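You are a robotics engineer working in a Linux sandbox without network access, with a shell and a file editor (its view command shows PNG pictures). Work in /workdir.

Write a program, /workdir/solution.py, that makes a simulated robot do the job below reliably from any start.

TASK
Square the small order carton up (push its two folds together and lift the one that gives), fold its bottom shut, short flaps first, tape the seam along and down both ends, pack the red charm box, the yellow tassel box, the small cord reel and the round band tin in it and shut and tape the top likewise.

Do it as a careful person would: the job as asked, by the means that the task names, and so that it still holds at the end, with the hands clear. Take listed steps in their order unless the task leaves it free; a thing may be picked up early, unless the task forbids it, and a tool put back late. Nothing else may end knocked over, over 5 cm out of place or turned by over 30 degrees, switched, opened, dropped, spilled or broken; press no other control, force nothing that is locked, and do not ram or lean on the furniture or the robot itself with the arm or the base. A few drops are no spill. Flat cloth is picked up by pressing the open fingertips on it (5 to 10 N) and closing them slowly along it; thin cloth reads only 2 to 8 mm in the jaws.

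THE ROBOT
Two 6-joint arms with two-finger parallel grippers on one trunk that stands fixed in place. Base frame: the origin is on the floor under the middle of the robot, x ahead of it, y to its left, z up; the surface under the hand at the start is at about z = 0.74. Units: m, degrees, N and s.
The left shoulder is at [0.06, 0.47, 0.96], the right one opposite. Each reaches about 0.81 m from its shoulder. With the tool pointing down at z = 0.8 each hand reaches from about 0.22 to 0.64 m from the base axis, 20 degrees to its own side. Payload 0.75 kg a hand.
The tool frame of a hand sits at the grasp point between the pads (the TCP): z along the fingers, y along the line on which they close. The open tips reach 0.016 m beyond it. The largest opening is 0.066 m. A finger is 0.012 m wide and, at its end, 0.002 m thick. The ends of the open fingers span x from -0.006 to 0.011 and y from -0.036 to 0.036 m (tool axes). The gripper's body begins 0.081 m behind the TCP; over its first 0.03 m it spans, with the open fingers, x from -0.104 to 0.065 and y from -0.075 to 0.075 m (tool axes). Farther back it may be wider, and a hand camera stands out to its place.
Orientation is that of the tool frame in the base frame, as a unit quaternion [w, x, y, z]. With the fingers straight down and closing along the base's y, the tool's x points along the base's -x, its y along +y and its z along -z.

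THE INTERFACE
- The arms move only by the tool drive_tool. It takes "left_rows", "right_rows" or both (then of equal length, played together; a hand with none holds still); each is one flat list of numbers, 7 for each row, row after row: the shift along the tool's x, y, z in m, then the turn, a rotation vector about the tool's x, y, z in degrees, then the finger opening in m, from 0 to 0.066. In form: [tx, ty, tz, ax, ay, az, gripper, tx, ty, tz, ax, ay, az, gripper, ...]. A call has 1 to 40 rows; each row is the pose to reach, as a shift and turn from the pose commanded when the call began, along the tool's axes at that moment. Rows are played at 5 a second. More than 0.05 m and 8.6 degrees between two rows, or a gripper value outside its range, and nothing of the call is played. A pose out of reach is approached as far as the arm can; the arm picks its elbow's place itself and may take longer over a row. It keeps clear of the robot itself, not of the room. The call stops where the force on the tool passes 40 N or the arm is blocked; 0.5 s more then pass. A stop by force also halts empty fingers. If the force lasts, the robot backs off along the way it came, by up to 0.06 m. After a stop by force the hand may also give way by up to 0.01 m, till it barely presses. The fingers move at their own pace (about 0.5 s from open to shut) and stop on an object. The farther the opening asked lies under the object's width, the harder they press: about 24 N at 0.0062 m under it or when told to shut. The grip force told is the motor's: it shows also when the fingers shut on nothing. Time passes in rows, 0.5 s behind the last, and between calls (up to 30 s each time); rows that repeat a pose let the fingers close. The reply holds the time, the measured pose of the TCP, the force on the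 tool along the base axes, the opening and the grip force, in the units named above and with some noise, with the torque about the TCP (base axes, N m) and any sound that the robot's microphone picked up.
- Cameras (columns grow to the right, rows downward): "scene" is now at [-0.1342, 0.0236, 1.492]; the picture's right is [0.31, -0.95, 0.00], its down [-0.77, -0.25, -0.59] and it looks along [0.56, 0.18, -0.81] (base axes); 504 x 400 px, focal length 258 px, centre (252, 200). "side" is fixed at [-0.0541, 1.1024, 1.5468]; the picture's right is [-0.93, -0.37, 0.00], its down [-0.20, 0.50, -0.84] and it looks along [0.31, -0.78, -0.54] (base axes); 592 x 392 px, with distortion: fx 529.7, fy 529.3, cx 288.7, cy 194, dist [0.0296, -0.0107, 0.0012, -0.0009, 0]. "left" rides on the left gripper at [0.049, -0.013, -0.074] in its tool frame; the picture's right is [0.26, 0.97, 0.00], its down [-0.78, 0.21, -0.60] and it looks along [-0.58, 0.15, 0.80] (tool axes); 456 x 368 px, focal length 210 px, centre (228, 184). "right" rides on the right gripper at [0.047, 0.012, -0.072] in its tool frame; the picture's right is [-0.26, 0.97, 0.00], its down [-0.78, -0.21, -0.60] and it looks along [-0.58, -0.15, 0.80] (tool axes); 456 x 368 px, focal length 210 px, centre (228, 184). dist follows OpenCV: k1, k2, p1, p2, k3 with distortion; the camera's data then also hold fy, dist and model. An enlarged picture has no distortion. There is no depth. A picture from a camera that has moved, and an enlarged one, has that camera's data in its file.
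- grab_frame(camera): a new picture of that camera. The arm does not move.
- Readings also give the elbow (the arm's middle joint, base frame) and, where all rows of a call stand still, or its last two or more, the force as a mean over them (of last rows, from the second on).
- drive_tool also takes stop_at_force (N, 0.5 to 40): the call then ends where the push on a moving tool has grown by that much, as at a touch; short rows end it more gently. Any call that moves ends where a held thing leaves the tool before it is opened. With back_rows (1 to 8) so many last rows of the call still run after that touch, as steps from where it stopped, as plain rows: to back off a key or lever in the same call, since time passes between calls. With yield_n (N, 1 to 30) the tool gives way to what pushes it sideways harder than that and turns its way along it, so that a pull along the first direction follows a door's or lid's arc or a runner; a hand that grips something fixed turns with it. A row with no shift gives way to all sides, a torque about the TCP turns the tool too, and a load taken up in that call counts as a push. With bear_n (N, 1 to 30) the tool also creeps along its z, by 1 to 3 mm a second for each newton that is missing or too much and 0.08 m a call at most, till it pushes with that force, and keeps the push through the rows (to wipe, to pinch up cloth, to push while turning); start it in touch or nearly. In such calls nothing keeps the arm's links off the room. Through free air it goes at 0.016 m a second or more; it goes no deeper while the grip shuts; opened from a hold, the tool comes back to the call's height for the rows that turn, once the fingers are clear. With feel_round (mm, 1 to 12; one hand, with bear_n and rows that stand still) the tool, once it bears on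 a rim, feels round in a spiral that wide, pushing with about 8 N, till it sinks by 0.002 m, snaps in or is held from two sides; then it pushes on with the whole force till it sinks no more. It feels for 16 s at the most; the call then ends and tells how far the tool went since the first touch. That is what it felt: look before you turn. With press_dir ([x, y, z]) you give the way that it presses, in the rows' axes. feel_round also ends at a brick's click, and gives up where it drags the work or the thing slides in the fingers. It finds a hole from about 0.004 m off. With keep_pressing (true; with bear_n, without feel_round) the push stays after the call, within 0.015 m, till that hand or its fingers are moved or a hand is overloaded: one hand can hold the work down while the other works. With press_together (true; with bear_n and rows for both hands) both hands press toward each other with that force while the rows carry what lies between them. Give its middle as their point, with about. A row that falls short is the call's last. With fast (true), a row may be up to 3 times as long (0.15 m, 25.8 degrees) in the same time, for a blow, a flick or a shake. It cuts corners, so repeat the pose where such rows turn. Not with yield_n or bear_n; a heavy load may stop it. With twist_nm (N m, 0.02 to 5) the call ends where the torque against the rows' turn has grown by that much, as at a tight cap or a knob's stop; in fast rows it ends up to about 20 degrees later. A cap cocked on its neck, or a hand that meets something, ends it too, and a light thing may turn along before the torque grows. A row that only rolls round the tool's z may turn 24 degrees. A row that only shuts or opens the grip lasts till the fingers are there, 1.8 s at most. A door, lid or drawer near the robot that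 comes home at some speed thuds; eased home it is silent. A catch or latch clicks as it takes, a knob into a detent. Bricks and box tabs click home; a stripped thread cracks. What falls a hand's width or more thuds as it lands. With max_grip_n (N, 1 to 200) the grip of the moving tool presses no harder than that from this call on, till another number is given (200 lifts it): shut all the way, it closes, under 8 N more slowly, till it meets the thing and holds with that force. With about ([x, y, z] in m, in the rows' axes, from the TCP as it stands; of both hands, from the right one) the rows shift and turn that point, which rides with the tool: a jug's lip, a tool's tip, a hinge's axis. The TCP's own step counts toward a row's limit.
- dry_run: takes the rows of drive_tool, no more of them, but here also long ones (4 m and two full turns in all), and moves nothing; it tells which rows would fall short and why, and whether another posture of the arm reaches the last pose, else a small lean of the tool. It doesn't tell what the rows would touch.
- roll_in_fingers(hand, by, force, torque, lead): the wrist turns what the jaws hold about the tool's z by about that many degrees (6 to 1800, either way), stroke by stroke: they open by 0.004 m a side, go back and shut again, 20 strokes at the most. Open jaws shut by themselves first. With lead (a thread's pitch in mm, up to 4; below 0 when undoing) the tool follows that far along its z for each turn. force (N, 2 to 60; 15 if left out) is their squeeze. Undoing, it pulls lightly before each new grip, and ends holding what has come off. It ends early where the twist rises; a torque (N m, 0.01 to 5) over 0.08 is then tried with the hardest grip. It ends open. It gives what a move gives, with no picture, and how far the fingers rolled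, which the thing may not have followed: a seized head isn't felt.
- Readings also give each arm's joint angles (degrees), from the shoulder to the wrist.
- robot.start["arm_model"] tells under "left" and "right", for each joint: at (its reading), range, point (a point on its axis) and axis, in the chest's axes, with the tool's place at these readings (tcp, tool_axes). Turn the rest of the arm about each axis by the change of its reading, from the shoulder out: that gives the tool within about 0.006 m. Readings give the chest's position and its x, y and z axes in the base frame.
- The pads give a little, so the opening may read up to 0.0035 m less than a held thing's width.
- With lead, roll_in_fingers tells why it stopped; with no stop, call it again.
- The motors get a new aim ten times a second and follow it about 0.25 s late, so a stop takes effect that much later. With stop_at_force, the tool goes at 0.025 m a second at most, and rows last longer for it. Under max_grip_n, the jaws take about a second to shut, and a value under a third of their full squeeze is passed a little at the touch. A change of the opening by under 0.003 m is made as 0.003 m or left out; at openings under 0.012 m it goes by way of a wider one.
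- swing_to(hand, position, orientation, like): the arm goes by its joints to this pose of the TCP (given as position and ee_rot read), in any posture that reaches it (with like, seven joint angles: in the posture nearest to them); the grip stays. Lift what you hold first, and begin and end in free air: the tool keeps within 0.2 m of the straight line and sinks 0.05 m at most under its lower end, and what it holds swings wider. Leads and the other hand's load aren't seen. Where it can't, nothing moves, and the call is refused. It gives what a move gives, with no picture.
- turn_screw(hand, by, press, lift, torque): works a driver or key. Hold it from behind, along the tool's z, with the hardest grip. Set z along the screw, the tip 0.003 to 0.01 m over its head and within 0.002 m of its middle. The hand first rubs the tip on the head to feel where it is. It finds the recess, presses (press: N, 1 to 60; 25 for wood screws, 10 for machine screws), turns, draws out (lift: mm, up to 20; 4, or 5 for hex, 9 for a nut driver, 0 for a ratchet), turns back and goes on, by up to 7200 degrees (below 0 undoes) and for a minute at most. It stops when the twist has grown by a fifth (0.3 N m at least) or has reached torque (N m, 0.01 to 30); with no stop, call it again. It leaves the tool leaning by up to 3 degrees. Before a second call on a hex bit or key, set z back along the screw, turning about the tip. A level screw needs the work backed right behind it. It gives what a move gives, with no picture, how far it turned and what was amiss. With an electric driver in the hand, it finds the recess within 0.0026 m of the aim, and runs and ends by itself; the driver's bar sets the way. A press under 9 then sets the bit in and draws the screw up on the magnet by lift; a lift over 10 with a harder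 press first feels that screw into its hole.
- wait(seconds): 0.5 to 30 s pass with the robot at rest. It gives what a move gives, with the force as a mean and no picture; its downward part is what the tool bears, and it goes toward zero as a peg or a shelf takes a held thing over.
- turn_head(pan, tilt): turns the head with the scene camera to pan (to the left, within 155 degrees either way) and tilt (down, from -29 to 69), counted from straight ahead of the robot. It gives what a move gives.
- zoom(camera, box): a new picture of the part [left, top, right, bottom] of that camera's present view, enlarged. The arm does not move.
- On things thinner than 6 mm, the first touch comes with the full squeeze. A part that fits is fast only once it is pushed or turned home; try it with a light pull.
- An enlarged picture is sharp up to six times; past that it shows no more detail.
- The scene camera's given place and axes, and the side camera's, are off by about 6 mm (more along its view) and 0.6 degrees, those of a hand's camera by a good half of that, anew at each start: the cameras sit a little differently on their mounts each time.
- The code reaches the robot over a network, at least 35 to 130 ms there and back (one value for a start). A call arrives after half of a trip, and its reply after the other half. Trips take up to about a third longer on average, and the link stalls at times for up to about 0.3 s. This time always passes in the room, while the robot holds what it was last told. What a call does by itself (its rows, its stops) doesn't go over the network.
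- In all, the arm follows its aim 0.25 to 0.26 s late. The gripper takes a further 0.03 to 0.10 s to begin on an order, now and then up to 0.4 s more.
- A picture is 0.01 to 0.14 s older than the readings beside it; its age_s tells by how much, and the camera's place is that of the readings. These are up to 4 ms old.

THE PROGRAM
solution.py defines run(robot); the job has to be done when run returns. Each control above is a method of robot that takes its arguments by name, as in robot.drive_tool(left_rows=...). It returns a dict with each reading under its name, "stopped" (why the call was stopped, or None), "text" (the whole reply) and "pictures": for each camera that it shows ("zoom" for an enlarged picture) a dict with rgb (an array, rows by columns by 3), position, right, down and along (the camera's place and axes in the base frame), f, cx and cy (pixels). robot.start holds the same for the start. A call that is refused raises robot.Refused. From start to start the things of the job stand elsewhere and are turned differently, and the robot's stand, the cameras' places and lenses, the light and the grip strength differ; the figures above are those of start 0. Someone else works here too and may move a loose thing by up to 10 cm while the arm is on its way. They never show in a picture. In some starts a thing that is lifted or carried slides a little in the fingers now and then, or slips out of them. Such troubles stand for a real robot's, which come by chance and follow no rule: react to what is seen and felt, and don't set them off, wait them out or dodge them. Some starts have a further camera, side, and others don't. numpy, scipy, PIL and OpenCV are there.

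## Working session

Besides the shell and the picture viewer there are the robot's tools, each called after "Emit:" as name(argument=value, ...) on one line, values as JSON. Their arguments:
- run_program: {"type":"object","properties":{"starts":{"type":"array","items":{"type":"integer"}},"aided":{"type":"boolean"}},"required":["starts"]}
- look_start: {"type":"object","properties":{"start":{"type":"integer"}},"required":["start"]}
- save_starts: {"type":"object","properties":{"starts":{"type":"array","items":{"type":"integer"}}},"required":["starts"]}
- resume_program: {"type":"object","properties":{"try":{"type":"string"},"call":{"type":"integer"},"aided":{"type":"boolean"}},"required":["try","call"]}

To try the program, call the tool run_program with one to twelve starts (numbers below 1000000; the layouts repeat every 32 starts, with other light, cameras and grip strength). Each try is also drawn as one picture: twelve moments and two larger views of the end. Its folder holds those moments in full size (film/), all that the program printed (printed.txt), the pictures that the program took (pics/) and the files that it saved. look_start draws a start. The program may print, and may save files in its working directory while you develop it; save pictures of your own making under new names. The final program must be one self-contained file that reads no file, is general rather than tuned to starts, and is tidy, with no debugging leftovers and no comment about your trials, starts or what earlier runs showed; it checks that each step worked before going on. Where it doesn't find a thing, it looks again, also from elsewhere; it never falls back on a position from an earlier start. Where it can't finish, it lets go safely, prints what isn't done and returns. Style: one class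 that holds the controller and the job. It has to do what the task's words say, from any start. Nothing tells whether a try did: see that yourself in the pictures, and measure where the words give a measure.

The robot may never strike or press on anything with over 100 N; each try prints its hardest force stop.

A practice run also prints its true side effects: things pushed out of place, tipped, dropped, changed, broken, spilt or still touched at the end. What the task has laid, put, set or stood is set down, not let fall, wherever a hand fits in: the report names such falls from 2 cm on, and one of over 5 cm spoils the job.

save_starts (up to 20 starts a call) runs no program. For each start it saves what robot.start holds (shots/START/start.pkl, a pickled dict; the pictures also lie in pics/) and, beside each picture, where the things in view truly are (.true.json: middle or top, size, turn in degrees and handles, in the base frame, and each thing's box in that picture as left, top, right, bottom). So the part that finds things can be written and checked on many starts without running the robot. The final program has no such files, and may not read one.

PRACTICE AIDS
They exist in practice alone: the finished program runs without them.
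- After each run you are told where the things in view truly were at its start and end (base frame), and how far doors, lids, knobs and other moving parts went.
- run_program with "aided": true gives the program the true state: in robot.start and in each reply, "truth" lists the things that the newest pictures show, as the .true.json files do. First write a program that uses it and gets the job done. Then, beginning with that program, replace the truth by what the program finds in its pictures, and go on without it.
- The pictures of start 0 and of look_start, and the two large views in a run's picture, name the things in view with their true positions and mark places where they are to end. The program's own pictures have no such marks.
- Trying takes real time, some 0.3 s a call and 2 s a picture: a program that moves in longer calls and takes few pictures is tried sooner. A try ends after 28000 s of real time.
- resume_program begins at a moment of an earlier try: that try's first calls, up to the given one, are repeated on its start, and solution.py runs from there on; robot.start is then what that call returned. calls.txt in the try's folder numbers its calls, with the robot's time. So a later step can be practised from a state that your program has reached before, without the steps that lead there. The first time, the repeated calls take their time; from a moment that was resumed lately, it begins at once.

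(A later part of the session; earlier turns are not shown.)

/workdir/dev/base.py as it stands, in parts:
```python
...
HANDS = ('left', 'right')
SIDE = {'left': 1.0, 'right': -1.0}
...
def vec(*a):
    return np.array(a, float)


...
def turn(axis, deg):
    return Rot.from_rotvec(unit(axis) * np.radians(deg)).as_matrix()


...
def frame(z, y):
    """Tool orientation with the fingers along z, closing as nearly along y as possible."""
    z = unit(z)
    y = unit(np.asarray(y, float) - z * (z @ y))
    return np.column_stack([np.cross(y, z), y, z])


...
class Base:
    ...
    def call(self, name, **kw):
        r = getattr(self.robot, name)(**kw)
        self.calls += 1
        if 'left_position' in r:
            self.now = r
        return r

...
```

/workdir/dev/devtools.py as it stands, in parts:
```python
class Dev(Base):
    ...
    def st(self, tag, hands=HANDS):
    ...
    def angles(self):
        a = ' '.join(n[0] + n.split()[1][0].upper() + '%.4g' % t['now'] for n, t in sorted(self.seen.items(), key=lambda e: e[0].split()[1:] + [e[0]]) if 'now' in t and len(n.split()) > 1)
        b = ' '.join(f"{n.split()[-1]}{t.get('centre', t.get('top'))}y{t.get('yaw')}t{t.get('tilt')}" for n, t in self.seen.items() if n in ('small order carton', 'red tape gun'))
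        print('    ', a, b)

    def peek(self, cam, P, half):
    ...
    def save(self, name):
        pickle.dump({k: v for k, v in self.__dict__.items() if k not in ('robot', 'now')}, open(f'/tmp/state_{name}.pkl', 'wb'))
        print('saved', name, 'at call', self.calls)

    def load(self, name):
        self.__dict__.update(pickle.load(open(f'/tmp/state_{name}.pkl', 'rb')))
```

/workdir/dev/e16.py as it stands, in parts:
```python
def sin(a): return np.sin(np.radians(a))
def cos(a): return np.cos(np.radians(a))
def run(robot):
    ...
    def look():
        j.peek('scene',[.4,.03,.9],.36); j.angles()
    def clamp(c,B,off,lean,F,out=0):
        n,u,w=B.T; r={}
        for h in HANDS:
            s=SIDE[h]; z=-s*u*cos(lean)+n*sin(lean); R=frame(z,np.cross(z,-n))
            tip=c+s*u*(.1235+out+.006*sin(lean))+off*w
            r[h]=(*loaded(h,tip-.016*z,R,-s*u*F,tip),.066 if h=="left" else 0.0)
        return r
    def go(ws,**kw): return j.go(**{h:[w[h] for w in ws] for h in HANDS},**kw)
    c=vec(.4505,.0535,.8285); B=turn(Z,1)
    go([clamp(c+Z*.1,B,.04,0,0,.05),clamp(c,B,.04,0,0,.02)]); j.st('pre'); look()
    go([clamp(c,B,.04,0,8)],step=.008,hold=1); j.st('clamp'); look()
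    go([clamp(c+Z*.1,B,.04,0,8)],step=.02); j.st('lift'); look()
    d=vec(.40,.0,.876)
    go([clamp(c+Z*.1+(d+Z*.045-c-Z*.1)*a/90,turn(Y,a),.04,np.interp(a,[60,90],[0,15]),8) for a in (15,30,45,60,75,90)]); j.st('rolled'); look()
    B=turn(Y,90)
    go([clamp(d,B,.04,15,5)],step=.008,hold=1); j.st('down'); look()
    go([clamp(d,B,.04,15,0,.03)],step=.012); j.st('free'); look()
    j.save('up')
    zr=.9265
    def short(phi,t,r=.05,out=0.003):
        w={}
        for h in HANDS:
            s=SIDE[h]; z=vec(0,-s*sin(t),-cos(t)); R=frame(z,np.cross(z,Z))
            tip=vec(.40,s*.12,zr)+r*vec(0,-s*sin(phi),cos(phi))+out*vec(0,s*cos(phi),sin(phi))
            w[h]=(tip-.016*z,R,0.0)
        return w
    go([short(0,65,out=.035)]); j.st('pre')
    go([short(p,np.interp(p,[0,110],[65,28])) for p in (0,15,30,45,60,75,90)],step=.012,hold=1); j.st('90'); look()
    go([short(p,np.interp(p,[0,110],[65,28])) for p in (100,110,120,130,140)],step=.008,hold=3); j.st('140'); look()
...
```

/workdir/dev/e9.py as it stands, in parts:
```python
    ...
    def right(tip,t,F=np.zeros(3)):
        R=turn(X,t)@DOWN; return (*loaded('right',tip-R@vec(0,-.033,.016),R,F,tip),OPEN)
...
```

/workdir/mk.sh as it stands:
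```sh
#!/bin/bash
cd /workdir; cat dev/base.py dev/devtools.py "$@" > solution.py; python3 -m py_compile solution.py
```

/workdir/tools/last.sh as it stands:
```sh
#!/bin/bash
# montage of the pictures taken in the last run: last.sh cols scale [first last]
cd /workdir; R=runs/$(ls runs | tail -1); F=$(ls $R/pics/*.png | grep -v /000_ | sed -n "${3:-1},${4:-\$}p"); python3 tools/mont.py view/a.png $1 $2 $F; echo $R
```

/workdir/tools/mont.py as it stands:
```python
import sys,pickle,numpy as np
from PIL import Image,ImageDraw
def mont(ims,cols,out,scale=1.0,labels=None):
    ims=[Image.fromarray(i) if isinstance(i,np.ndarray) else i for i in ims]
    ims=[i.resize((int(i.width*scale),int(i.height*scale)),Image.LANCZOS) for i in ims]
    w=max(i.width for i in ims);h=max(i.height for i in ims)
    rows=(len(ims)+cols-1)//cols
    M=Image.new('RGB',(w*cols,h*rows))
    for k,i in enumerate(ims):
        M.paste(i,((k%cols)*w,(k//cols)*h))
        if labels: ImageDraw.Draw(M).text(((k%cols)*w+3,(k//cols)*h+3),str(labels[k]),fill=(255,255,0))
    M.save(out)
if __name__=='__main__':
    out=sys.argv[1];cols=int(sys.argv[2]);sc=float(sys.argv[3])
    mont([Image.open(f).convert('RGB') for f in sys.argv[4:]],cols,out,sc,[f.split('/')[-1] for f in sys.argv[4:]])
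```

Emit:
resume_program(try="027_start0", call=35, aided=true)

```text
start 0: the program ran to its end; ended at 104 s after 21 calls; force stops 0; side effects: order carton left bottom is still touched; order carton right bottom is still touched; picture: runs/029_start0/film.png
truly, at the start (base frame, m): small order carton middle [0.432, 0.135, 0.742], turned -90.0 degrees; red charm box middle [0.384, 0.394, 0.758], turned -149.0 degrees; small order carton inside top [0.387, 0.135, 0.828], turned -90.0 degrees; yellow tassel box middle [0.562, 0.394, 0.756], turned 148.0 degrees; small cord reel middle [0.285, -0.196, 0.759], turned 19.0 degrees; round band tin middle [0.524, -0.213, 0.755], turned 101.0 degrees; small order carton left bottom flap middle [0.342, 0.17, 0.749], turned to 0.0 degrees (shut 90.0, open 0.0); small order carton left wall middle [0.432, 0.17, 0.749], turned to 2.0 degrees (shut 90.0, open 0.0); small order carton front bottom flap middle [0.338, 0.135, 0.742], turned to 0.0 degrees (shut 90.0, open 0.0); small order carton back bottom flap middle [0.338, -0.035, 0.752], turned to 0.0 degrees (shut 90.0, open 0.0); small order carton left top flap middle [0.522, 0.17, 0.749], turned to 0.0 degrees (shut 90.0, open 0.0); small order carton back wall middle [0.432, -0.035, 0.752], turned to 178.0 degrees (shut 90.0, open 0.0); small order carton front top flap middle [0.526, 0.135, 0.742], turned to 0.0 degrees (shut 90.0, open 0.0); small order carton back top flap middle [0.526, -0.035, 0.752], turned to 0.0 degrees (shut 90.0, open 0.0)
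truly, at the end (base frame, m): small order carton middle [0.429, -0.003, 0.929], turned -89.0 degrees; red charm box middle [0.384, 0.394, 0.758], turned -149.0 degrees; small order carton inside top [0.522, 0.001, 0.957], turned -89.0 degrees; yellow tassel box middle [0.562, 0.394, 0.756], turned 148.0 degrees; small cord reel middle [0.285, -0.196, 0.759], turned 19.0 degrees; round band tin middle [0.524, -0.213, 0.755], turned 101.0 degrees; small order carton front bottom flap middle [0.448, 0.007, 1.02], turned to 2.8 degrees (shut 90.0, open 0.0); small order carton right bottom flap middle [0.533, -0.113, 1.014], turned to 2.1 degrees (shut 90.0, open 0.0); small order carton right wall middle [0.517, -0.124, 0.926], turned to 90.4 degrees (shut 90.0, open 0.0); small order carton left bottom flap middle [0.529, 0.126, 0.988], turned to 2.3 degrees (shut 90.0, open 0.0); small order carton left wall middle [0.512, 0.118, 0.9], turned to 90.4 degrees (shut 90.0, open 0.0); small order carton front top flap middle [0.411, -0.014, 0.838], turned to -1.2 degrees (shut 90.0, open 0.0); small order carton right top flap middle [0.5, -0.134, 0.838], turned to -0.2 degrees (shut 90.0, open 0.0); small order carton left top flap middle [0.495, 0.109, 0.812], turned to -1.3 degrees (shut 90.0, open 0.0); small order carton back bottom flap middle [0.617, 0.008, 0.988], turned to -0.1 degrees (shut 90.0, open 0.0); small order carton back wall middle [0.6, -0.002, 0.897], turned to 89.6 degrees (shut 90.0, open 0.0)
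truly, parts that move: small order carton left bottom flap turns from 90 (shut) to 0 (open) degrees: 0 at the start, 0 to 2.3 on the way, 2.3 at the end; small order carton left wall turns from 90 (shut) to 0 (open) degrees: 2 at the start, 2 to 96.7 on the way, 90.4 at the end; small order carton front bottom flap turns from 90 (shut) to 0 (open) degrees: 0 at the start, 0 to 3.4 on the way, 2.8 at the end; small order carton back bottom flap turns from 90 (shut) to 0 (open) degrees: 0 at the start, -0.1 to 0 on the way, -0.1 at the end; small order carton left top flap turns from 90 (shut) to 0 (open) degrees: 0 at the start, -1.5 to 0 on the way, -1.3 at the end; small order carton back wall turns from 90 (shut) to 0 (open) degrees: 178 at the start, 83.3 to 178 on the way, 89.6 at the end; small order carton front top flap turns from 90 (shut) to 0 (open) degrees: 0 at the start, -9.5 to 10.2 on the way, -1.2 at the end; small order carton back top flap turns from 90 (shut) to 0 (open) degrees: 0 at the start, 0 to 0 on the way, 0 at the end
[36|71s] pre: L [0.443,0.212,0.865] e[-4,-1,-4] r[0,1,-1] F[-2,0,1] g66.0 R [0.453,-0.106,0.874] e[-1,0,6] r[0,0,0] F[-1,-2,1] g0.0
     bB0 fB1.2 lB-0 rB-0 bT0 lT-0 rT-0 bW93.2 lW86.8 rW86.8 carton[0.45, 0.058, 0.742]y-89.0t0 gun[0.461, -0.338, 0.769]y5.0t0
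[38|73s] clamp: L [0.443,0.197,0.864] e[6,19,-5] r[0,1,1] F[-2,12,0] g66.0 R [0.455,-0.089,0.875] e[17,-19,6] r[1,0,-2] F[-4,-13,3] g0.0
     bB0 fB1.2 lB-0 rB-0 bT0 lT-0 rT-0 bW92.5 lW87.5 rW87.5 carton[0.456, 0.057, 0.742]y-88.0t0 gun[0.461, -0.338, 0.769]y5.0t0
[40|74s] lift: L [0.447,0.196,0.954] e[10,19,-14] r[0,2,2] F[2,8,-2] g66.0 R [0.458,-0.09,0.962] e[21,-20,-7] r[0,0,-3] F[4,-7,-2] g0.0
     bB0 fB1.2 lB-0 rB-0 bT0 lT-0 rT-0 bW91.9 lW88.1 rW88.1 carton[0.46, 0.057, 0.83]y-89.0t1
[42|79s] rolled: L [0.442,0.149,0.917] e[14,24,-10] r[0,2,3] F[0,10,3] g66.0 R [0.436,-0.136,0.926] e[8,-11,-2] r[1,0,-2] F[1,-6,1] g0.0
     bB0 fB1.2 lB-0 rB-0 bT0 lT-1.5 rT-0 bW83.4 lW96.6 rW96.6 carton[0.334, 0.002, 0.857]y-96.0t64
[44|81s] down: L [0.442,0.146,0.878] e[9,15,-3] r[0,0,2] F[0,4,3] g66.0 R [0.441,-0.14,0.888] e[9,-9,7] r[1,0,-1] F[-1,-5,3] g0.0
     bB0 lB-0 rB-0 bT0 fT10.2 lT-1.3 rT0 bW83.5 lW96.5 rW96.5 carton[0.346, 0.0, 0.865]y-96.0t72
[46|82s] free: L [0.436,0.171,0.87] e[-4,0,-10] r[1,1,-1] F[2,-1,-1] g66.0 R [0.442,-0.168,0.882] e[2,3,2] r[1,0,0] F[2,1,0] g0.0
     fB1.2 lB-0 rB-0 fT1.2 lT-1.3 rT0 bW89.7 lW90.3 rW90.3 carton[0.421, -0.006, 0.876]y-95.0t90 gun[0.461, -0.338, 0.769]y5.0t0
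saved up at call 47
[48|84s] pre: L [0.399,0.171,0.972] e[-1,2,-11] r[0,1,-1] F[1,-1,-1] g0.0 R [0.403,-0.172,0.981] e[3,-2,-2] r[1,0,0] F[2,0,0] g0.0
[49|88s] 90: L [0.411,0.093,0.948] e[11,14,5] r[-1,-1,1] F[-2,8,10] g0.0 R [0.414,-0.094,0.952] e[14,-14,10] r[1,-1,-2] F[-5,-9,6] g0.0
     bB-0.1 fB3 lB1.7 rB0.3 fT-4.8 lT-1.3 rT0 bW100.6 lW79.4 rW79.4 carton[0.439, 0.02, 0.876]y-94.0t90
[51|91s] 140: L [0.424,0.097,0.941] e[24,4,36] r[-3,-5,1] F[3,5,34] g0.0 R [0.402,-0.094,0.912] e[2,-1,7] r[1,-1,0] F[0,-1,2] g0.0
     bB-0.1 fB3.4 lB1.7 rB1.9 fT-9.5 lT-1.3 rT-0.2 bW100.6 lW79.4 rW79.4 carton[0.446, 0.019, 0.875]y-94.0t90
[53|93s] off: L [0.414,0.091,0.98] e[14,23,-14] r[1,2,4] F[-2,12,-2] g0.0 R [0.418,-0.09,0.984] e[18,-22,-10] r[-1,2,-5] F[0,-11,-1] g0.0
     bB-0.1 fB2.9 lB2.3 rB2.1 fT-1.2 lT-1.3 rT-0.2 bW89.6 lW90.4 rW90.4 carton[0.428, -0.002, 0.926]y-89.0t101
     bB-0.1 fB2.8 lB2.3 rB2.1 fT-1.2 lT-1.3 rT-0.2 bW89.6 lW90.4 rW90.4 carton[0.429, -0.003, 0.929]y-89.0t101
saved short at call 56
```

```bash
cd /workdir; tools/last.sh 4 0.7 4
```

```text
runs/029_start0
```

View /workdir/view/a.png

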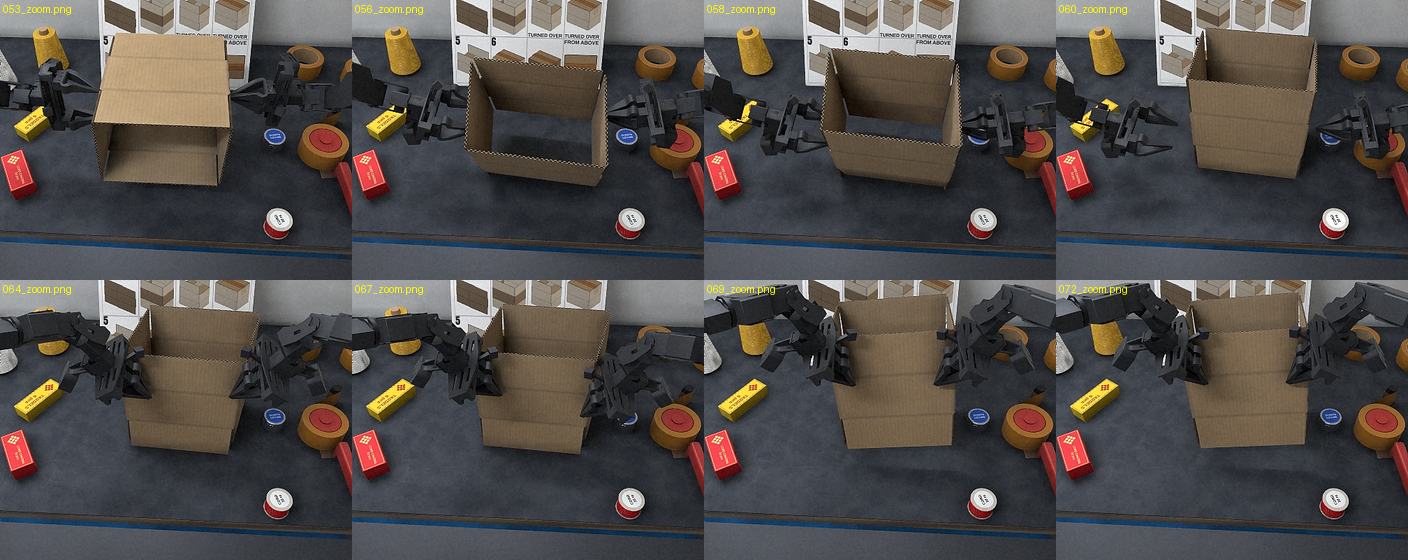

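```bash
cd /workdir; python3 - <<'EOF'
s=open('dev/e16.py').read()
s=s.replace("go([clamp(c+Z*.1,B,.04,0,8)],step=.02); j.st('lift'); look()","go([clamp(c+Z*.135,B,.04,0,10)],step=.02); j.st('lift')")
s=s.replace("c+Z*.1+(d+Z*.045-c-Z*.1)*a/90,turn(Y,a),.04,np.interp(a,[60,90],[0,15]),8)","c+Z*.135+(d+Z*.08-c-Z*.135)*a/90,turn(Y,a),.04,np.interp(a,[75,90],[0,5]),10)")
s=s.replace("j.st('pre'); look()","j.st('pre')").replace("j.st('clamp'); look()","j.st('clamp')")
s=s.replace("    zr=.9265\n","    zr=.9265\n    cc=(np.array(j.T['left wall']['centre'])+j.T['right wall']['centre'])/2 if 0 else np.array(j.T['small order carton']['centre'])+turn(Z,j.T['small order carton']['yaw']+90)@X*.0865; Q=turn(Z,j.T['small order carton']['yaw']+90); print(cc)\n")
s=s.replace("tip=vec(.40,s*.12,zr)+r*vec(0,-s*sin(phi),cos(phi))+out*vec(0,s*cos(phi),sin(phi))","tip=vec(cc[0],cc[1],zr)+Q@(vec(0,s*.12,0)+r*vec(0,-s*sin(phi),cos(phi))+out*vec(0,s*cos(phi),sin(phi)))")
open('dev/e16.py','w').write(s)
EOF
./mk.sh dev/e16.py
```

```text
(no output)
```

Emit:
resume_program(try="027_start0", call=35, aided=true)

```text
start 0: the program ran to its end; ended at 105 s after 18 calls; force stops 0; side effects: none; picture: runs/030_start0/film.png
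truly, at the start (base frame, m): small order carton middle [0.432, 0.135, 0.742], turned -90.0 degrees; red charm box middle [0.384, 0.394, 0.758], turned -149.0 degrees; small order carton inside top [0.387, 0.135, 0.828], turned -90.0 degrees; yellow tassel box middle [0.562, 0.394, 0.756], turned 148.0 degrees; small cord reel middle [0.285, -0.196, 0.759], turned 19.0 degrees; round band tin middle [0.524, -0.213, 0.755], turned 101.0 degrees; small order carton left bottom flap middle [0.342, 0.17, 0.749], turned to 0.0 degrees (shut 90.0, open 0.0); small order carton left wall middle [0.432, 0.17, 0.749], turned to 2.0 degrees (shut 90.0, open 0.0); small order carton front bottom flap middle [0.338, 0.135, 0.742], turned to 0.0 degrees (shut 90.0, open 0.0); small order carton back bottom flap middle [0.338, -0.035, 0.752], turned to 0.0 degrees (shut 90.0, open 0.0); small order carton left top flap middle [0.522, 0.17, 0.749], turned to 0.0 degrees (shut 90.0, open 0.0); small order carton back wall middle [0.432, -0.035, 0.752], turned to 178.0 degrees (shut 90.0, open 0.0); small order carton front top flap middle [0.526, 0.135, 0.742], turned to 0.0 degrees (shut 90.0, open 0.0); small order carton back top flap middle [0.526, -0.035, 0.752], turned to 0.0 degrees (shut 90.0, open 0.0)
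truly, at the end (base frame, m): small order carton middle [0.31, -0.001, 0.876], turned -91.0 degrees; red charm box middle [0.384, 0.394, 0.758], turned -149.0 degrees; small order carton inside top [0.396, -0.003, 0.921], turned -91.0 degrees; yellow tassel box middle [0.562, 0.394, 0.756], turned 148.0 degrees; small cord reel middle [0.285, -0.196, 0.759], turned 19.0 degrees; round band tin middle [0.524, -0.213, 0.755], turned 101.0 degrees; small order carton left bottom flap middle [0.399, 0.079, 0.938], turned to 70.5 degrees (shut 90.0, open 0.0); small order carton right bottom flap middle [0.394, -0.085, 0.941], turned to 65.2 degrees (shut 90.0, open 0.0); small order carton front bottom flap middle [0.311, -0.001, 0.97], turned to 1.2 degrees (shut 90.0, open 0.0); small order carton back bottom flap middle [0.483, -0.003, 0.97], turned to 0.0 degrees (shut 90.0, open 0.0); small order carton left wall middle [0.399, 0.12, 0.876], turned to 90.7 degrees (shut 90.0, open 0.0); small order carton right wall middle [0.394, -0.124, 0.876], turned to 90.7 degrees (shut 90.0, open 0.0); small order carton back wall middle [0.483, -0.003, 0.876], turned to 89.3 degrees (shut 90.0, open 0.0); small order carton left top flap middle [0.399, 0.12, 0.787], turned to -0.0 degrees (shut 90.0, open 0.0); small order carton right top flap middle [0.394, -0.124, 0.787], turned to -0.0 degrees (shut 90.0, open 0.0); small order carton front top flap middle [0.311, -0.001, 0.783], turned to 1.5 degrees (shut 90.0, open 0.0)
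truly, parts that move: small order carton left bottom flap turns from 90 (shut) to 0 (open) degrees: 0 at the start, 0 to 132 on the way, 70.5 at the end; small order carton left wall turns from 90 (shut) to 0 (open) degrees: 2 at the start, 2 to 94.2 on the way, 90.7 at the end; small order carton front bottom flap turns from 90 (shut) to 0 (open) degrees: 0 at the start, 0 to 1.2 on the way, 1.2 at the end; small order carton back bottom flap turns from 90 (shut) to 0 (open) degrees: 0 at the start, 0 to 0 on the way, 0 at the end; small order carton left top flap turns from 90 (shut) to 0 (open) degrees: 0 at the start, 0 to 0 on the way, -0 at the end; small order carton back wall turns from 90 (shut) to 0 (open) degrees: 178 at the start, 85.8 to 178 on the way, 89.3 at the end; small order carton front top flap turns from 90 (shut) to 0 (open) degrees: 0 at the start, 0 to 2 on the way, 1.5 at the end; small order carton back top flap turns from 90 (shut) to 0 (open) degrees: 0 at the start, -1.2 to 0.2 on the way, -1.2 at the end
[36|71s] pre: L [0.443,0.212,0.865] e[-4,-1,-4] r[0,1,-1] F[-2,0,1] g66.0 R [0.453,-0.106,0.874] e[-1,0,6] r[0,0,0] F[-1,-2,1] g0.0
[37|72s] clamp: L [0.443,0.196,0.864] e[6,19,-5] r[0,1,1] F[-2,11,-1] g66.0 R [0.454,-0.089,0.875] e[17,-19,6] r[1,0,-2] F[-4,-12,3] g0.0
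[38|74s] lift: L [0.445,0.196,0.987] e[11,22,-16] r[0,2,2] F[-1,11,-2] g65.8 R [0.456,-0.091,0.995] e[23,-24,-9] r[0,1,-3] F[3,-10,-2] g0.0
[39|79s] rolled: L [0.445,0.148,0.945] e[21,26,-14] r[0,1,3] F[2,10,-2] g65.8 R [0.438,-0.138,0.953] e[14,-17,-5] r[0,0,-2] F[2,-10,-2] g0.0
     bB0 fB1.2 lB-0 rB-0 bT0 lT-0 rT-0 bW85.8 lW94.2 rW94.2 carton[0.312, 0.0, 0.929]y-94.0t89
[41|82s] down: L [0.439,0.143,0.881] e[7,12,-1] r[0,0,1] F[-2,5,4] g66.0 R [0.443,-0.144,0.887] e[10,-13,5] r[1,0,-2] F[-2,-7,2] g0.0
     bB0 lB-0 rB-0 bT0.2 fT1.2 lT-0 rT-0 bW89 lW91 rW91 carton[0.313, 0.0, 0.876]y-92.0t90
[43|83s] free: L [0.436,0.171,0.871] e[-4,0,-9] r[0,1,-1] F[2,-1,-1] g66.0 R [0.441,-0.168,0.879] e[1,3,-1] r[0,0,0] F[2,1,-1] g0.0
     bB0 lB-0 rB-0 bT-0 lT-0 rT-0 bW89 lW91 rW91 carton[0.312, 0.001, 0.876]y-92.0t90 gun[0.461, -0.338, 0.769]y5.0t0
saved up at call 44
[ 0.39844731 -0.00201881  0.876     ]
[45|85s] pre: L [0.402,0.169,0.972] e[-2,2,-12] r[0,2,-1] F[1,0,-1] g0.0 R [0.396,-0.173,0.982] e[3,-2,-1] r[1,0,0] F[2,0,0] g0.0
[46|88s] 90: L [0.404,0.086,0.942] e[3,9,-1] r[0,0,0] F[-1,4,5] g0.0 R [0.401,-0.084,0.952] e[5,-3,10] r[1,-1,-1] F[-1,-1,4] g0.0
     bB0 fB1.2 lB90 rB75.8 bT-1.2 lT-0 rT-0 bW89.3 lW90.7 rW90.7 carton[0.308, -0.001, 0.876]y-91.0t90
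[48|92s] 140: L [0.393,0.086,0.906] e[-8,-5,1] r[0,0,-1] F[0,-3,3] g0.0 R [0.393,-0.089,0.915] e[-3,6,11] r[1,-1,1] F[0,2,4] g0.0
     bB0 fB1.2 lB132 rB122.9 fT2 lT-0 rT-0 bW89.3 lW90.7 rW90.7 carton[0.309, -0.001, 0.876]y-91.0t90
[50|94s] off: L [0.396,0.069,0.975] e[-4,3,-20] r[1,2,-1] F[0,0,-1] g0.0 R [0.396,-0.074,0.985] e[0,-4,-9] r[-1,0,0] F[0,0,-1] g0.0
     bB0 fB1.2 lB70.5 rB65.2 fT1.5 lT-0 rT-0 bW89.3 lW90.7 rW90.7 carton[0.31, -0.001, 0.876]y-91.0t90
     bB0 fB1.2 lB70.5 rB65.2 fT1.5 lT-0 rT-0 bW89.3 lW90.7 rW90.7 carton[0.31, -0.001, 0.876]y-91.0t90
saved short at call 53
```

```bash
cd /workdir; tools/last.sh 4 0.7 1
```

```text
runs/030_start0
```

View /workdir/view/a.png

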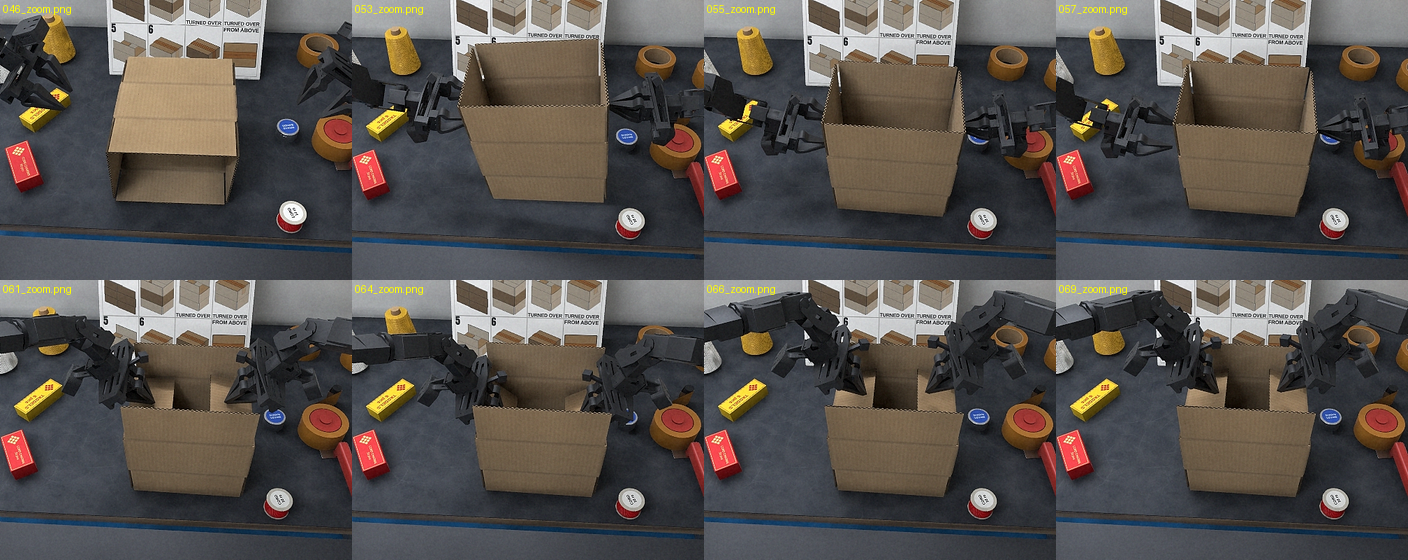

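```bash
cd /workdir; cp /tmp/state_short.pkl /tmp/state_short30.pkl
cat > dev/e17.py <<'EOF'

def sin(a): return np.sin(np.radians(a))
def cos(a): return np.cos(np.radians(a))
def run(robot):
    j = Dev(robot); j.load('short30')
    def look():
        j.peek('scene',[.4,.0,.92],.3); j.angles()
    def go(ws,**kw): return j.go(**{h:[w[h] for w in ws] for h in HANDS},**kw)
    cc=vec(.397,-.002,.9265); Q=turn(Z,-1)
    def short(phi,t,r=.05,out=0.003):
        w={}
        for h in HANDS:
            s=SIDE[h]; z=vec(0,-s*sin(t),-cos(t)); R=frame(z,np.cross(z,Z))
            tip=cc+Q@(vec(0,s*.12,0)+r*vec(0,-s*sin(phi),cos(phi))+out*vec(0,s*cos(phi),sin(phi)))
            w[h]=(tip-.016*z,R,0.0)
        return w
    if MODE=='creep':
        for top,t in ((140,10),(155,1),(155,20)):
            go([short(p,np.interp(p,[110,155],[28,15])) for p in np.linspace(70,top,7)],step=.012,hold=2); j.st('in'); j.call('wait',seconds=t); look()
            go([short(110,28),short(70,28),short(50,28,.08)],step=.015); j.st('off'); look()
        return
    def long(phi,out=.005,r=.06):
        w={}
        for h in HANDS:
            s=SIDE[h]; z=vec(0,-s*sin(50),-cos(50)); R=frame(z,np.cross(z,Z))
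            tip=cc+Q@(vec(s*.0865,s*.025,.0035)+r*vec(-s*sin(phi),0,cos(phi))+out*vec(s*cos(phi),0,sin(phi)))
            w[h]=(tip-.016*z,R,0.0)
        return w
    up=lambda w,d:{h:(w[h][0]+d,)+w[h][1:] for h in w}
    go([up(short(50,28,.08),Z*.07),up(long(0,.03),Z*.07),long(0,.03)]); j.st('pre'); look()
    for ps in ((0,10,20),(30,45),(60,75,90)):
        go([long(p) for p in ps],step=.008,hold=1); j.st(str(ps)); look()
    j.save('long')
    go([long(70),long(45),long(25),up(long(20,.03),Z*.04)],step=.015); j.st('off'); look()
EOF
(echo "MODE='creep'"; cat dev/e17.py) > /tmp/e.py; ./mk.sh /tmp/e.py
```

```text
(no output)
```

Emit:
resume_program(try="030_start0", call=53, aided=true)

```text
start 0: the program ran to its end; ended at 156 s after 15 calls; force stops 0; side effects: none; picture: runs/031_start0/film.png
truly, at the start (base frame, m): small order carton middle [0.432, 0.135, 0.742], turned -90.0 degrees; red charm box middle [0.384, 0.394, 0.758], turned -149.0 degrees; small order carton inside top [0.387, 0.135, 0.828], turned -90.0 degrees; yellow tassel box middle [0.562, 0.394, 0.756], turned 148.0 degrees; small cord reel middle [0.285, -0.196, 0.759], turned 19.0 degrees; round band tin middle [0.524, -0.213, 0.755], turned 101.0 degrees; small order carton left bottom flap middle [0.342, 0.17, 0.749], turned to 0.0 degrees (shut 90.0, open 0.0); small order carton left wall middle [0.432, 0.17, 0.749], turned to 2.0 degrees (shut 90.0, open 0.0); small order carton front bottom flap middle [0.338, 0.135, 0.742], turned to 0.0 degrees (shut 90.0, open 0.0); small order carton back bottom flap middle [0.338, -0.035, 0.752], turned to 0.0 degrees (shut 90.0, open 0.0); small order carton left top flap middle [0.522, 0.17, 0.749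], turned to 0.0 degrees (shut 90.0, open 0.0); small order carton back wall middle [0.432, -0.035, 0.752], turned to 178.0 degrees (shut 90.0, open 0.0); small order carton front top flap middle [0.526, 0.135, 0.742], turned to 0.0 degrees (shut 90.0, open 0.0); small order carton back top flap middle [0.526, -0.035, 0.752], turned to 0.0 degrees (shut 90.0, open 0.0)
truly, at the end (base frame, m): small order carton middle [0.31, -0.001, 0.876], turned -91.0 degrees; red charm box middle [0.384, 0.394, 0.758], turned -149.0 degrees; small order carton inside top [0.396, -0.003, 0.921], turned -91.0 degrees; yellow tassel box middle [0.562, 0.394, 0.756], turned 148.0 degrees; small cord reel middle [0.285, -0.196, 0.759], turned 19.0 degrees; round band tin middle [0.524, -0.213, 0.755], turned 101.0 degrees; small order carton left bottom flap middle [0.398, 0.076, 0.925], turned to 88.3 degrees (shut 90.0, open 0.0); small order carton right bottom flap middle [0.394, -0.081, 0.925], turned to 87.1 degrees (shut 90.0, open 0.0); small order carton front bottom flap middle [0.309, -0.001, 0.97], turned to -1.2 degrees (shut 90.0, open 0.0); small order carton left wall middle [0.399, 0.12, 0.876], turned to 90.5 degrees (shut 90.0, open 0.0); small order carton back bottom flap middle [0.483, -0.003, 0.97], turned to 0.0 degrees (shut 90.0, open 0.0); small order carton right wall middle [0.394, -0.124, 0.876], turned to 90.5 degrees (shut 90.0, open 0.0); small order carton back wall middle [0.483, -0.003, 0.876], turned to 89.5 degrees (shut 90.0, open 0.0); small order carton left top flap middle [0.399, 0.12, 0.787], turned to -0.0 degrees (shut 90.0, open 0.0); small order carton right top flap middle [0.394, -0.124, 0.787], turned to -0.0 degrees (shut 90.0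, open 0.0); small order carton front top flap middle [0.311, -0.001, 0.783], turned to 1.8 degrees (shut 90.0, open 0.0)
truly, parts that move: small order carton left bottom flap turns from 90 (shut) to 0 (open) degrees: 0 at the start, 0 to 144.8 on the way, 88.3 at the end; small order carton left wall turns from 90 (shut) to 0 (open) degrees: 2 at the start, 2 to 94.2 on the way, 90.5 at the end; small order carton front bottom flap turns from 90 (shut) to 0 (open) degrees: 0 at the start, -1.2 to 1.2 on the way, -1.2 at the end; small order carton back bottom flap turns from 90 (shut) to 0 (open) degrees: 0 at the start, 0 to 0 on the way, 0 at the end; small order carton left top flap turns from 90 (shut) to 0 (open) degrees: 0 at the start, 0 to 0 on the way, -0 at the end; small order carton back wall turns from 90 (shut) to 0 (open) degrees: 178 at the start, 85.8 to 178 on the way, 89.5 at the end; small order carton front top flap turns from 90 (shut) to 0 (open) degrees: 0 at the start, 0 to 1.8 on the way, 1.8 at the end; small order carton back top flap turns from 90 (shut) to 0 (open) degrees: 0 at the start, -1.2 to 0.2 on the way, -0 at the end
[54|108s] in: L [0.393,0.088,0.905] e[-6,-1,0] r[0,0,-1] F[-1,-2,2] g0.0 R [0.393,-0.089,0.913] e[-3,3,8] r[1,-1,0] F[-1,1,2] g0.0
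     bB0 fB-0.6 lB134.9 rB127.9 fT1.2 lT-0 rT-0 bW89.3 lW90.7 rW90.7 carton[0.31, -0.001, 0.876]y-91.0t90
[57|121s] off: L [0.394,0.069,0.977] e[-4,3,-17] r[1,1,-1] F[-1,2,-2] g0.0 R [0.396,-0.073,0.984] e[0,-3,-10] r[0,1,0] F[0,0,-2] g0.0
     bB0 fB-0.6 lB81.7 rB77.2 fT1.2 lT-0 rT-0 bW89.4 lW90.6 rW90.6 carton[0.31, -0.001, 0.876]y-91.0t90
[59|125s] in: L [0.391,0.093,0.899] e[-8,-5,1] r[-1,0,-1] F[0,-2,4] g0.0 R [0.392,-0.097,0.905] e[-3,5,7] r[1,-1,1] F[-1,0,2] g0.0
     bB0 fB-1.2 lB144.6 rB142.9 fT1.7 lT-0 rT-0 bW89.4 lW90.6 rW90.6 carton[0.31, -0.001, 0.876]y-91.0t90
[62|129s] off: L [0.394,0.07,0.974] e[-4,3,-20] r[1,2,-1] F[1,-1,-1] g0.0 R [0.396,-0.074,0.985] e[0,-4,-10] r[-1,0,0] F[1,1,-1] g0.0
     bB0 fB-1.2 lB86.1 rB83.9 fT1.7 lT-0 rT-0 bW89.4 lW90.6 rW90.6 carton[0.31, -0.001, 0.876]y-91.0t90
[64|133s] in: L [0.391,0.092,0.897] e[-8,-6,-1] r[-1,0,-1] F[-2,-3,3] g0.0 R [0.392,-0.098,0.906] e[-3,4,8] r[1,-1,0] F[-1,2,3] g0.0
     bB0 fB-1.2 lB144.8 rB143 fT1.8 lT-0 rT-0 bW89.5 lW90.5 rW90.5 carton[0.309, -0.001, 0.876]y-91.0t90
[67|156s] off: L [0.393,0.07,0.974] e[-5,3,-21] r[2,2,-1] F[1,0,-1] g0.0 R [0.394,-0.074,0.984] e[-2,-4,-10] r[-1,0,0] F[1,0,-2] g0.0
     bB0 fB-1.2 lB88.3 rB87.1 fT1.8 lT-0 rT-0 bW89.5 lW90.5 rW90.5 carton[0.31, -0.001, 0.876]y-91.0t90
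```

```bash
cd /workdir; (echo "MODE='long'"; cat dev/e17.py) > /tmp/e.py; ./mk.sh /tmp/e.py
```

```text
(no output)
```

Emit:
resume_program(try="030_start0", call=53, aided=true)

```text
start 0: the program ran to its end; ended at 116 s after 10 calls; force stops 0; side effects: order carton back bottom is still touched; order carton front bottom is still touched; picture: runs/032_start0/film.png
truly, at the start (base frame, m): small order carton middle [0.432, 0.135, 0.742], turned -90.0 degrees; red charm box middle [0.384, 0.394, 0.758], turned -149.0 degrees; small order carton inside top [0.387, 0.135, 0.828], turned -90.0 degrees; yellow tassel box middle [0.562, 0.394, 0.756], turned 148.0 degrees; small cord reel middle [0.285, -0.196, 0.759], turned 19.0 degrees; round band tin middle [0.524, -0.213, 0.755], turned 101.0 degrees; small order carton left bottom flap middle [0.342, 0.17, 0.749], turned to 0.0 degrees (shut 90.0, open 0.0); small order carton left wall middle [0.432, 0.17, 0.749], turned to 2.0 degrees (shut 90.0, open 0.0); small order carton front bottom flap middle [0.338, 0.135, 0.742], turned to 0.0 degrees (shut 90.0, open 0.0); small order carton back bottom flap middle [0.338, -0.035, 0.752], turned to 0.0 degrees (shut 90.0, open 0.0); small order carton left top flap middle [0.522, 0.17, 0.749], turned to 0.0 degrees (shut 90.0, open 0.0); small order carton back wall middle [0.432, -0.035, 0.752], turned to 178.0 degrees (shut 90.0, open 0.0); small order carton front top flap middle [0.526, 0.135, 0.742], turned to 0.0 degrees (shut 90.0, open 0.0); small order carton back top flap middle [0.526, -0.035, 0.752], turned to 0.0 degrees (shut 90.0, open 0.0)
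truly, at the end (base frame, m): small order carton middle [0.331, -0.009, 0.877], turned -65.0 degrees; red charm box middle [0.384, 0.394, 0.758], turned -149.0 degrees; small order carton inside top [0.41, 0.027, 0.921], turned -65.0 degrees; yellow tassel box middle [0.562, 0.394, 0.756], turned 148.0 degrees; small cord reel middle [0.285, -0.196, 0.759], turned 19.0 degrees; round band tin middle [0.524, -0.213, 0.755], turned 101.0 degrees; small order carton front bottom flap middle [0.334, -0.007, 0.97], turned to 5.1 degrees (shut 90.0, open 0.0); small order carton back bottom flap middle [0.487, 0.06, 0.97], turned to 4.1 degrees (shut 90.0, open 0.0); small order carton back wall middle [0.49, 0.062, 0.876], turned to 90.7 degrees (shut 90.0, open 0.0); small order carton left bottom flap middle [0.376, 0.1, 0.938], turned to 70.5 degrees (shut 90.0, open 0.0); small order carton right bottom flap middle [0.445, -0.049, 0.941], turned to 65.2 degrees (shut 90.0, open 0.0); small order carton left wall middle [0.36, 0.137, 0.876], turned to 89.3 degrees (shut 90.0, open 0.0); small order carton right wall middle [0.461, -0.084, 0.877], turned to 89.3 degrees (shut 90.0, open 0.0); small order carton back top flap middle [0.487, 0.061, 0.783], turned to 3.3 degrees (shut 90.0, open 0.0); small order carton front top flap middle [0.33, -0.009, 0.783], turned to -1.5 degrees (shut 90.0, open 0.0); small order carton left top flap middle [0.36, 0.137, 0.787], turned to -0.0 degrees (shut 90.0, open 0.0)
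truly, parts that move: small order carton left bottom flap turns from 90 (shut) to 0 (open) degrees: 0 at the start, 0 to 70.6 on the way, 70.5 at the end; small order carton left wall turns from 90 (shut) to 0 (open) degrees: 2 at the start, 2 to 90.7 on the way, 89.3 at the end; small order carton front bottom flap turns from 90 (shut) to 0 (open) degrees: 0 at the start, 0 to 6.4 on the way, 5.1 at the end; small order carton back bottom flap turns from 90 (shut) to 0 (open) degrees: 0 at the start, 0 to 5.2 on the way, 4.1 at the end; small order carton left top flap turns from 90 (shut) to 0 (open) degrees: 0 at the start, 0 to 0 on the way, -0 at the end; small order carton back wall turns from 90 (shut) to 0 (open) degrees: 178 at the start, 89.3 to 178 on the way, 90.7 at the end; small order carton front top flap turns from 90 (shut) to 0 (open) degrees: 0 at the start, -1.5 to 1.8 on the way, -1.5 at the end; small order carton back top flap turns from 90 (shut) to 0 (open) degrees: 0 at the start, -0.1 to 3.3 on the way, 3.3 at the end
[54|108s] pre: L [0.513,0.034,1.001] e[-1,1,1] r[0,0,0] F[2,-1,8] g0.0 R [0.278,-0.038,1.006] e[-2,0,6] r[1,-1,0] F[1,-1,1] g0.0
     bB1.2 fB1.2 lB70.5 rB65.2 bT-0.1 fT1.8 lT-0 bW89.6 lW90.4 rW90.4 carton[0.309, -0.001, 0.876]y-91.0t90
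[56|110s] (0,10,20): L [0.492,0.058,0.981] e[24,23,-18] r[1,1,3] F[12,2,0] g0.0 R [0.311,-0.036,1.001] e[-15,2,3] r[0,0,1] F[-10,-7,3] g0.0
     bB5 fB6.2 lB70.6 rB65.2 bT0.4 fT0.2 lT-0 bW90.4 lW89.6 rW89.6 carton[0.313, -0.012, 0.876]y-76.0t90
[58|112s] (30,45): L [0.491,0.076,0.981] e[46,42,-5] r[0,1,7] F[18,5,7] g0.0 R [0.323,-0.03,0.998] e[-26,9,12] r[1,0,3] F[-16,-13,11] g0.0
     bB5.2 fB6.4 lB70.6 rB65.3 bT1.1 fT0.7 lT-0 bW90.3 lW89.7 rW89.7 carton[0.321, -0.011, 0.876]y-70.0t90
[60|114s] (60,75,90): L [0.494,0.088,0.983] e[0,0,0] r[0,0,0] F[-1,1,0] g0.0 R [0.328,-0.022,0.988] e[0,0,0] r[0,0,0] F[-1,0,1] g0.0 STOP row 5 (left hand): the arm was blocked (hand on something outside); the commanded po
     bB4.6 fB5.9 lB70.5 rB65.2 bT2.6 fT-0.7 lT-0 bW90.4 lW89.6 rW89.6 carton[0.328, -0.009, 0.876]y-66.0t90
saved long at call 61
[62|116s] off: L [0.498,0.09,0.983] e[0,0,0] r[0,0,0] F[4,-2,5] g0.0 R [0.33,-0.022,0.988] e[0,0,0] r[0,0,0] F[-1,-2,0] g0.0 STOP row 8 (left hand): the arm was blocked (hand on something outside); the commanded po
     bB4.1 fB5.1 lB70.5 rB65.2 bT3.3 fT-1.5 lT-0 bW90.7 lW89.3 rW89.3 carton[0.331, -0.009, 0.877]y-65.0t90
```

```bash
cd /workdir; tools/last.sh 3 0.8 1
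```

```text
runs/032_start0
```

View /workdir/view/a.png

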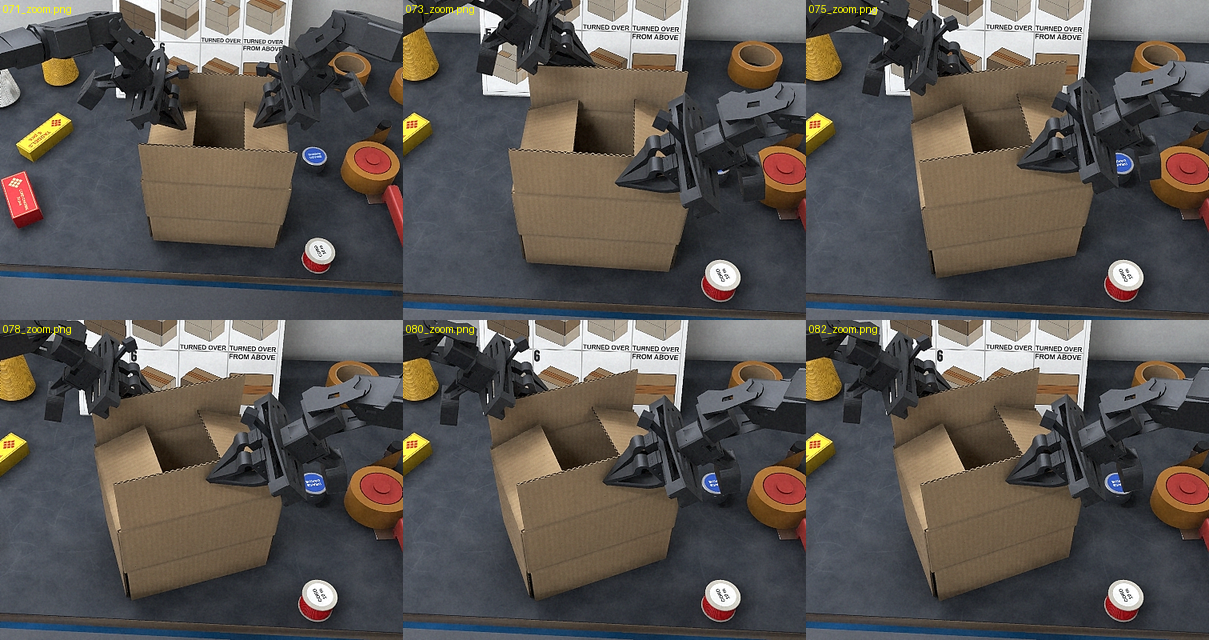

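```bash
cd /workdir
cat dev/e5.py; tail -2 runs/031_start0/calls.txt
```

```text
def gunR(t, lean):
    a=np.radians(lean); u=-(Z*np.cos(a)+t*np.sin(a)); w=np.cross(Z,t); return np.column_stack([u,np.cross(w,u),w])
def run(robot):
    j = Dev(robot)
    j.call('turn_head', pan=-12, tilt=48); j.views={}
    def gun(P=[.46,-.34,.8],h=.2,cam='scene'):
        j.peek(cam,P,h)
        t=j.T['red tape gun']; print('   gun', 'seen' if 'red tape gun' in j.seen else 'OLD', t['centre'], t['yaw'], t['tilt'])
        return t
    beta,tu,tz=25,-.070,.75
    t={'centre':[.461,-.338,.769],'yaw':5}
    G=turn(Z,t['yaw']); roll=vec(*t['centre'][:2],0)+G@vec(.0345,.009,0)
    b=np.radians(beta)
    R=G@frame(vec(np.sin(b),0,-np.cos(b)),Y)
    p=roll+G@vec(tu,-.026,tz)-.016*R[:,2]
    j.go(right=[(vec(.36,-.33,.98),DOWN,.045),(p+Z*.06,R,.045)],left=(vec(.40,.215,.80),frame(-Z,Y),.05))
    j.settle({'right':(p+Z*.045,R)})
    j.go(step=.02,right=(j.cmd['right'][0]-Z*.045,None)); j.settle({'right':(p,R)},tries=2); j.st('at %d'%beta,['right'])
    j.go(right=(None,None,0.0),hold=3); j.st('shut',['right'])
    c=j.cmd['right'][0]
    j.go(step=.02,right=(c+Z*.15,None),hold=3); j.st('lift',['right']); t=gun()
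    G=turn(Z,t['yaw'])@turn(Y,t['tilt']); roller=vec(*t['centre'])+G@vec(.1415,-.053,0)
    p,R=j.pose('right'); RG=G.T@R; GRIP=G.T@(p-roller); print('grip',GRIP,rotvec(RG@DOWN.T))
    j.RG,j.GRIP=RG,GRIP
    def at(r,a,t=Y): G=gunR(t,a); return (r+G@GRIP,G@RG)
    q=ik('right',*at(vec(.43,-.135,.83),15),vec(55,20,90,-55,60,-100)); print(q, j.joints('right')); q0=j.joints('right'); j.glide(right=[q0+vec(5,-12,-12,0,10,0),q]); j.st('swung',['right']); print(j.now['right_joint angles'])
    j.go(step=.01,left=(vec(.40,.215,.745),None)); j.st('hold',['left'])
    j.settle({'right':at(vec(.43,-.135,.79),15)}); j.st('over',['right'])
    gun([.43,-.13,.85],.2,'side'); gun([.43,-.13,.85],.2); j.grab('left')
    j.save('a')
    for k in range(4):
        j.go(step=.01,right=(j.cmd['right'][0]-Z*.012,None),hold=2); j.st('down',['right'])
    gun([.43,-.13,.78],.1,'side')
    c=j.cmd['right'][0]
    for d in (.03,.06,.1):
        j.go(step=.008,right=(c+Y*d,None),hold=2); j.st('pull',['right'])
    gun([.43,-.1,.78],.15,'side'); gun([.43,-.1,.8],.2)
    j.save('b')
    j.go(step=.008,right=(c+Y*d+Z*.07,None),hold=2); j.st('raise',['right'])
    gun([.43,-.1,.78],.15,'side'); gun([.43,-.1,.8],.2)
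    j.save('c')
67 156.1 s drive_tool
68 156.2 s zoom
```

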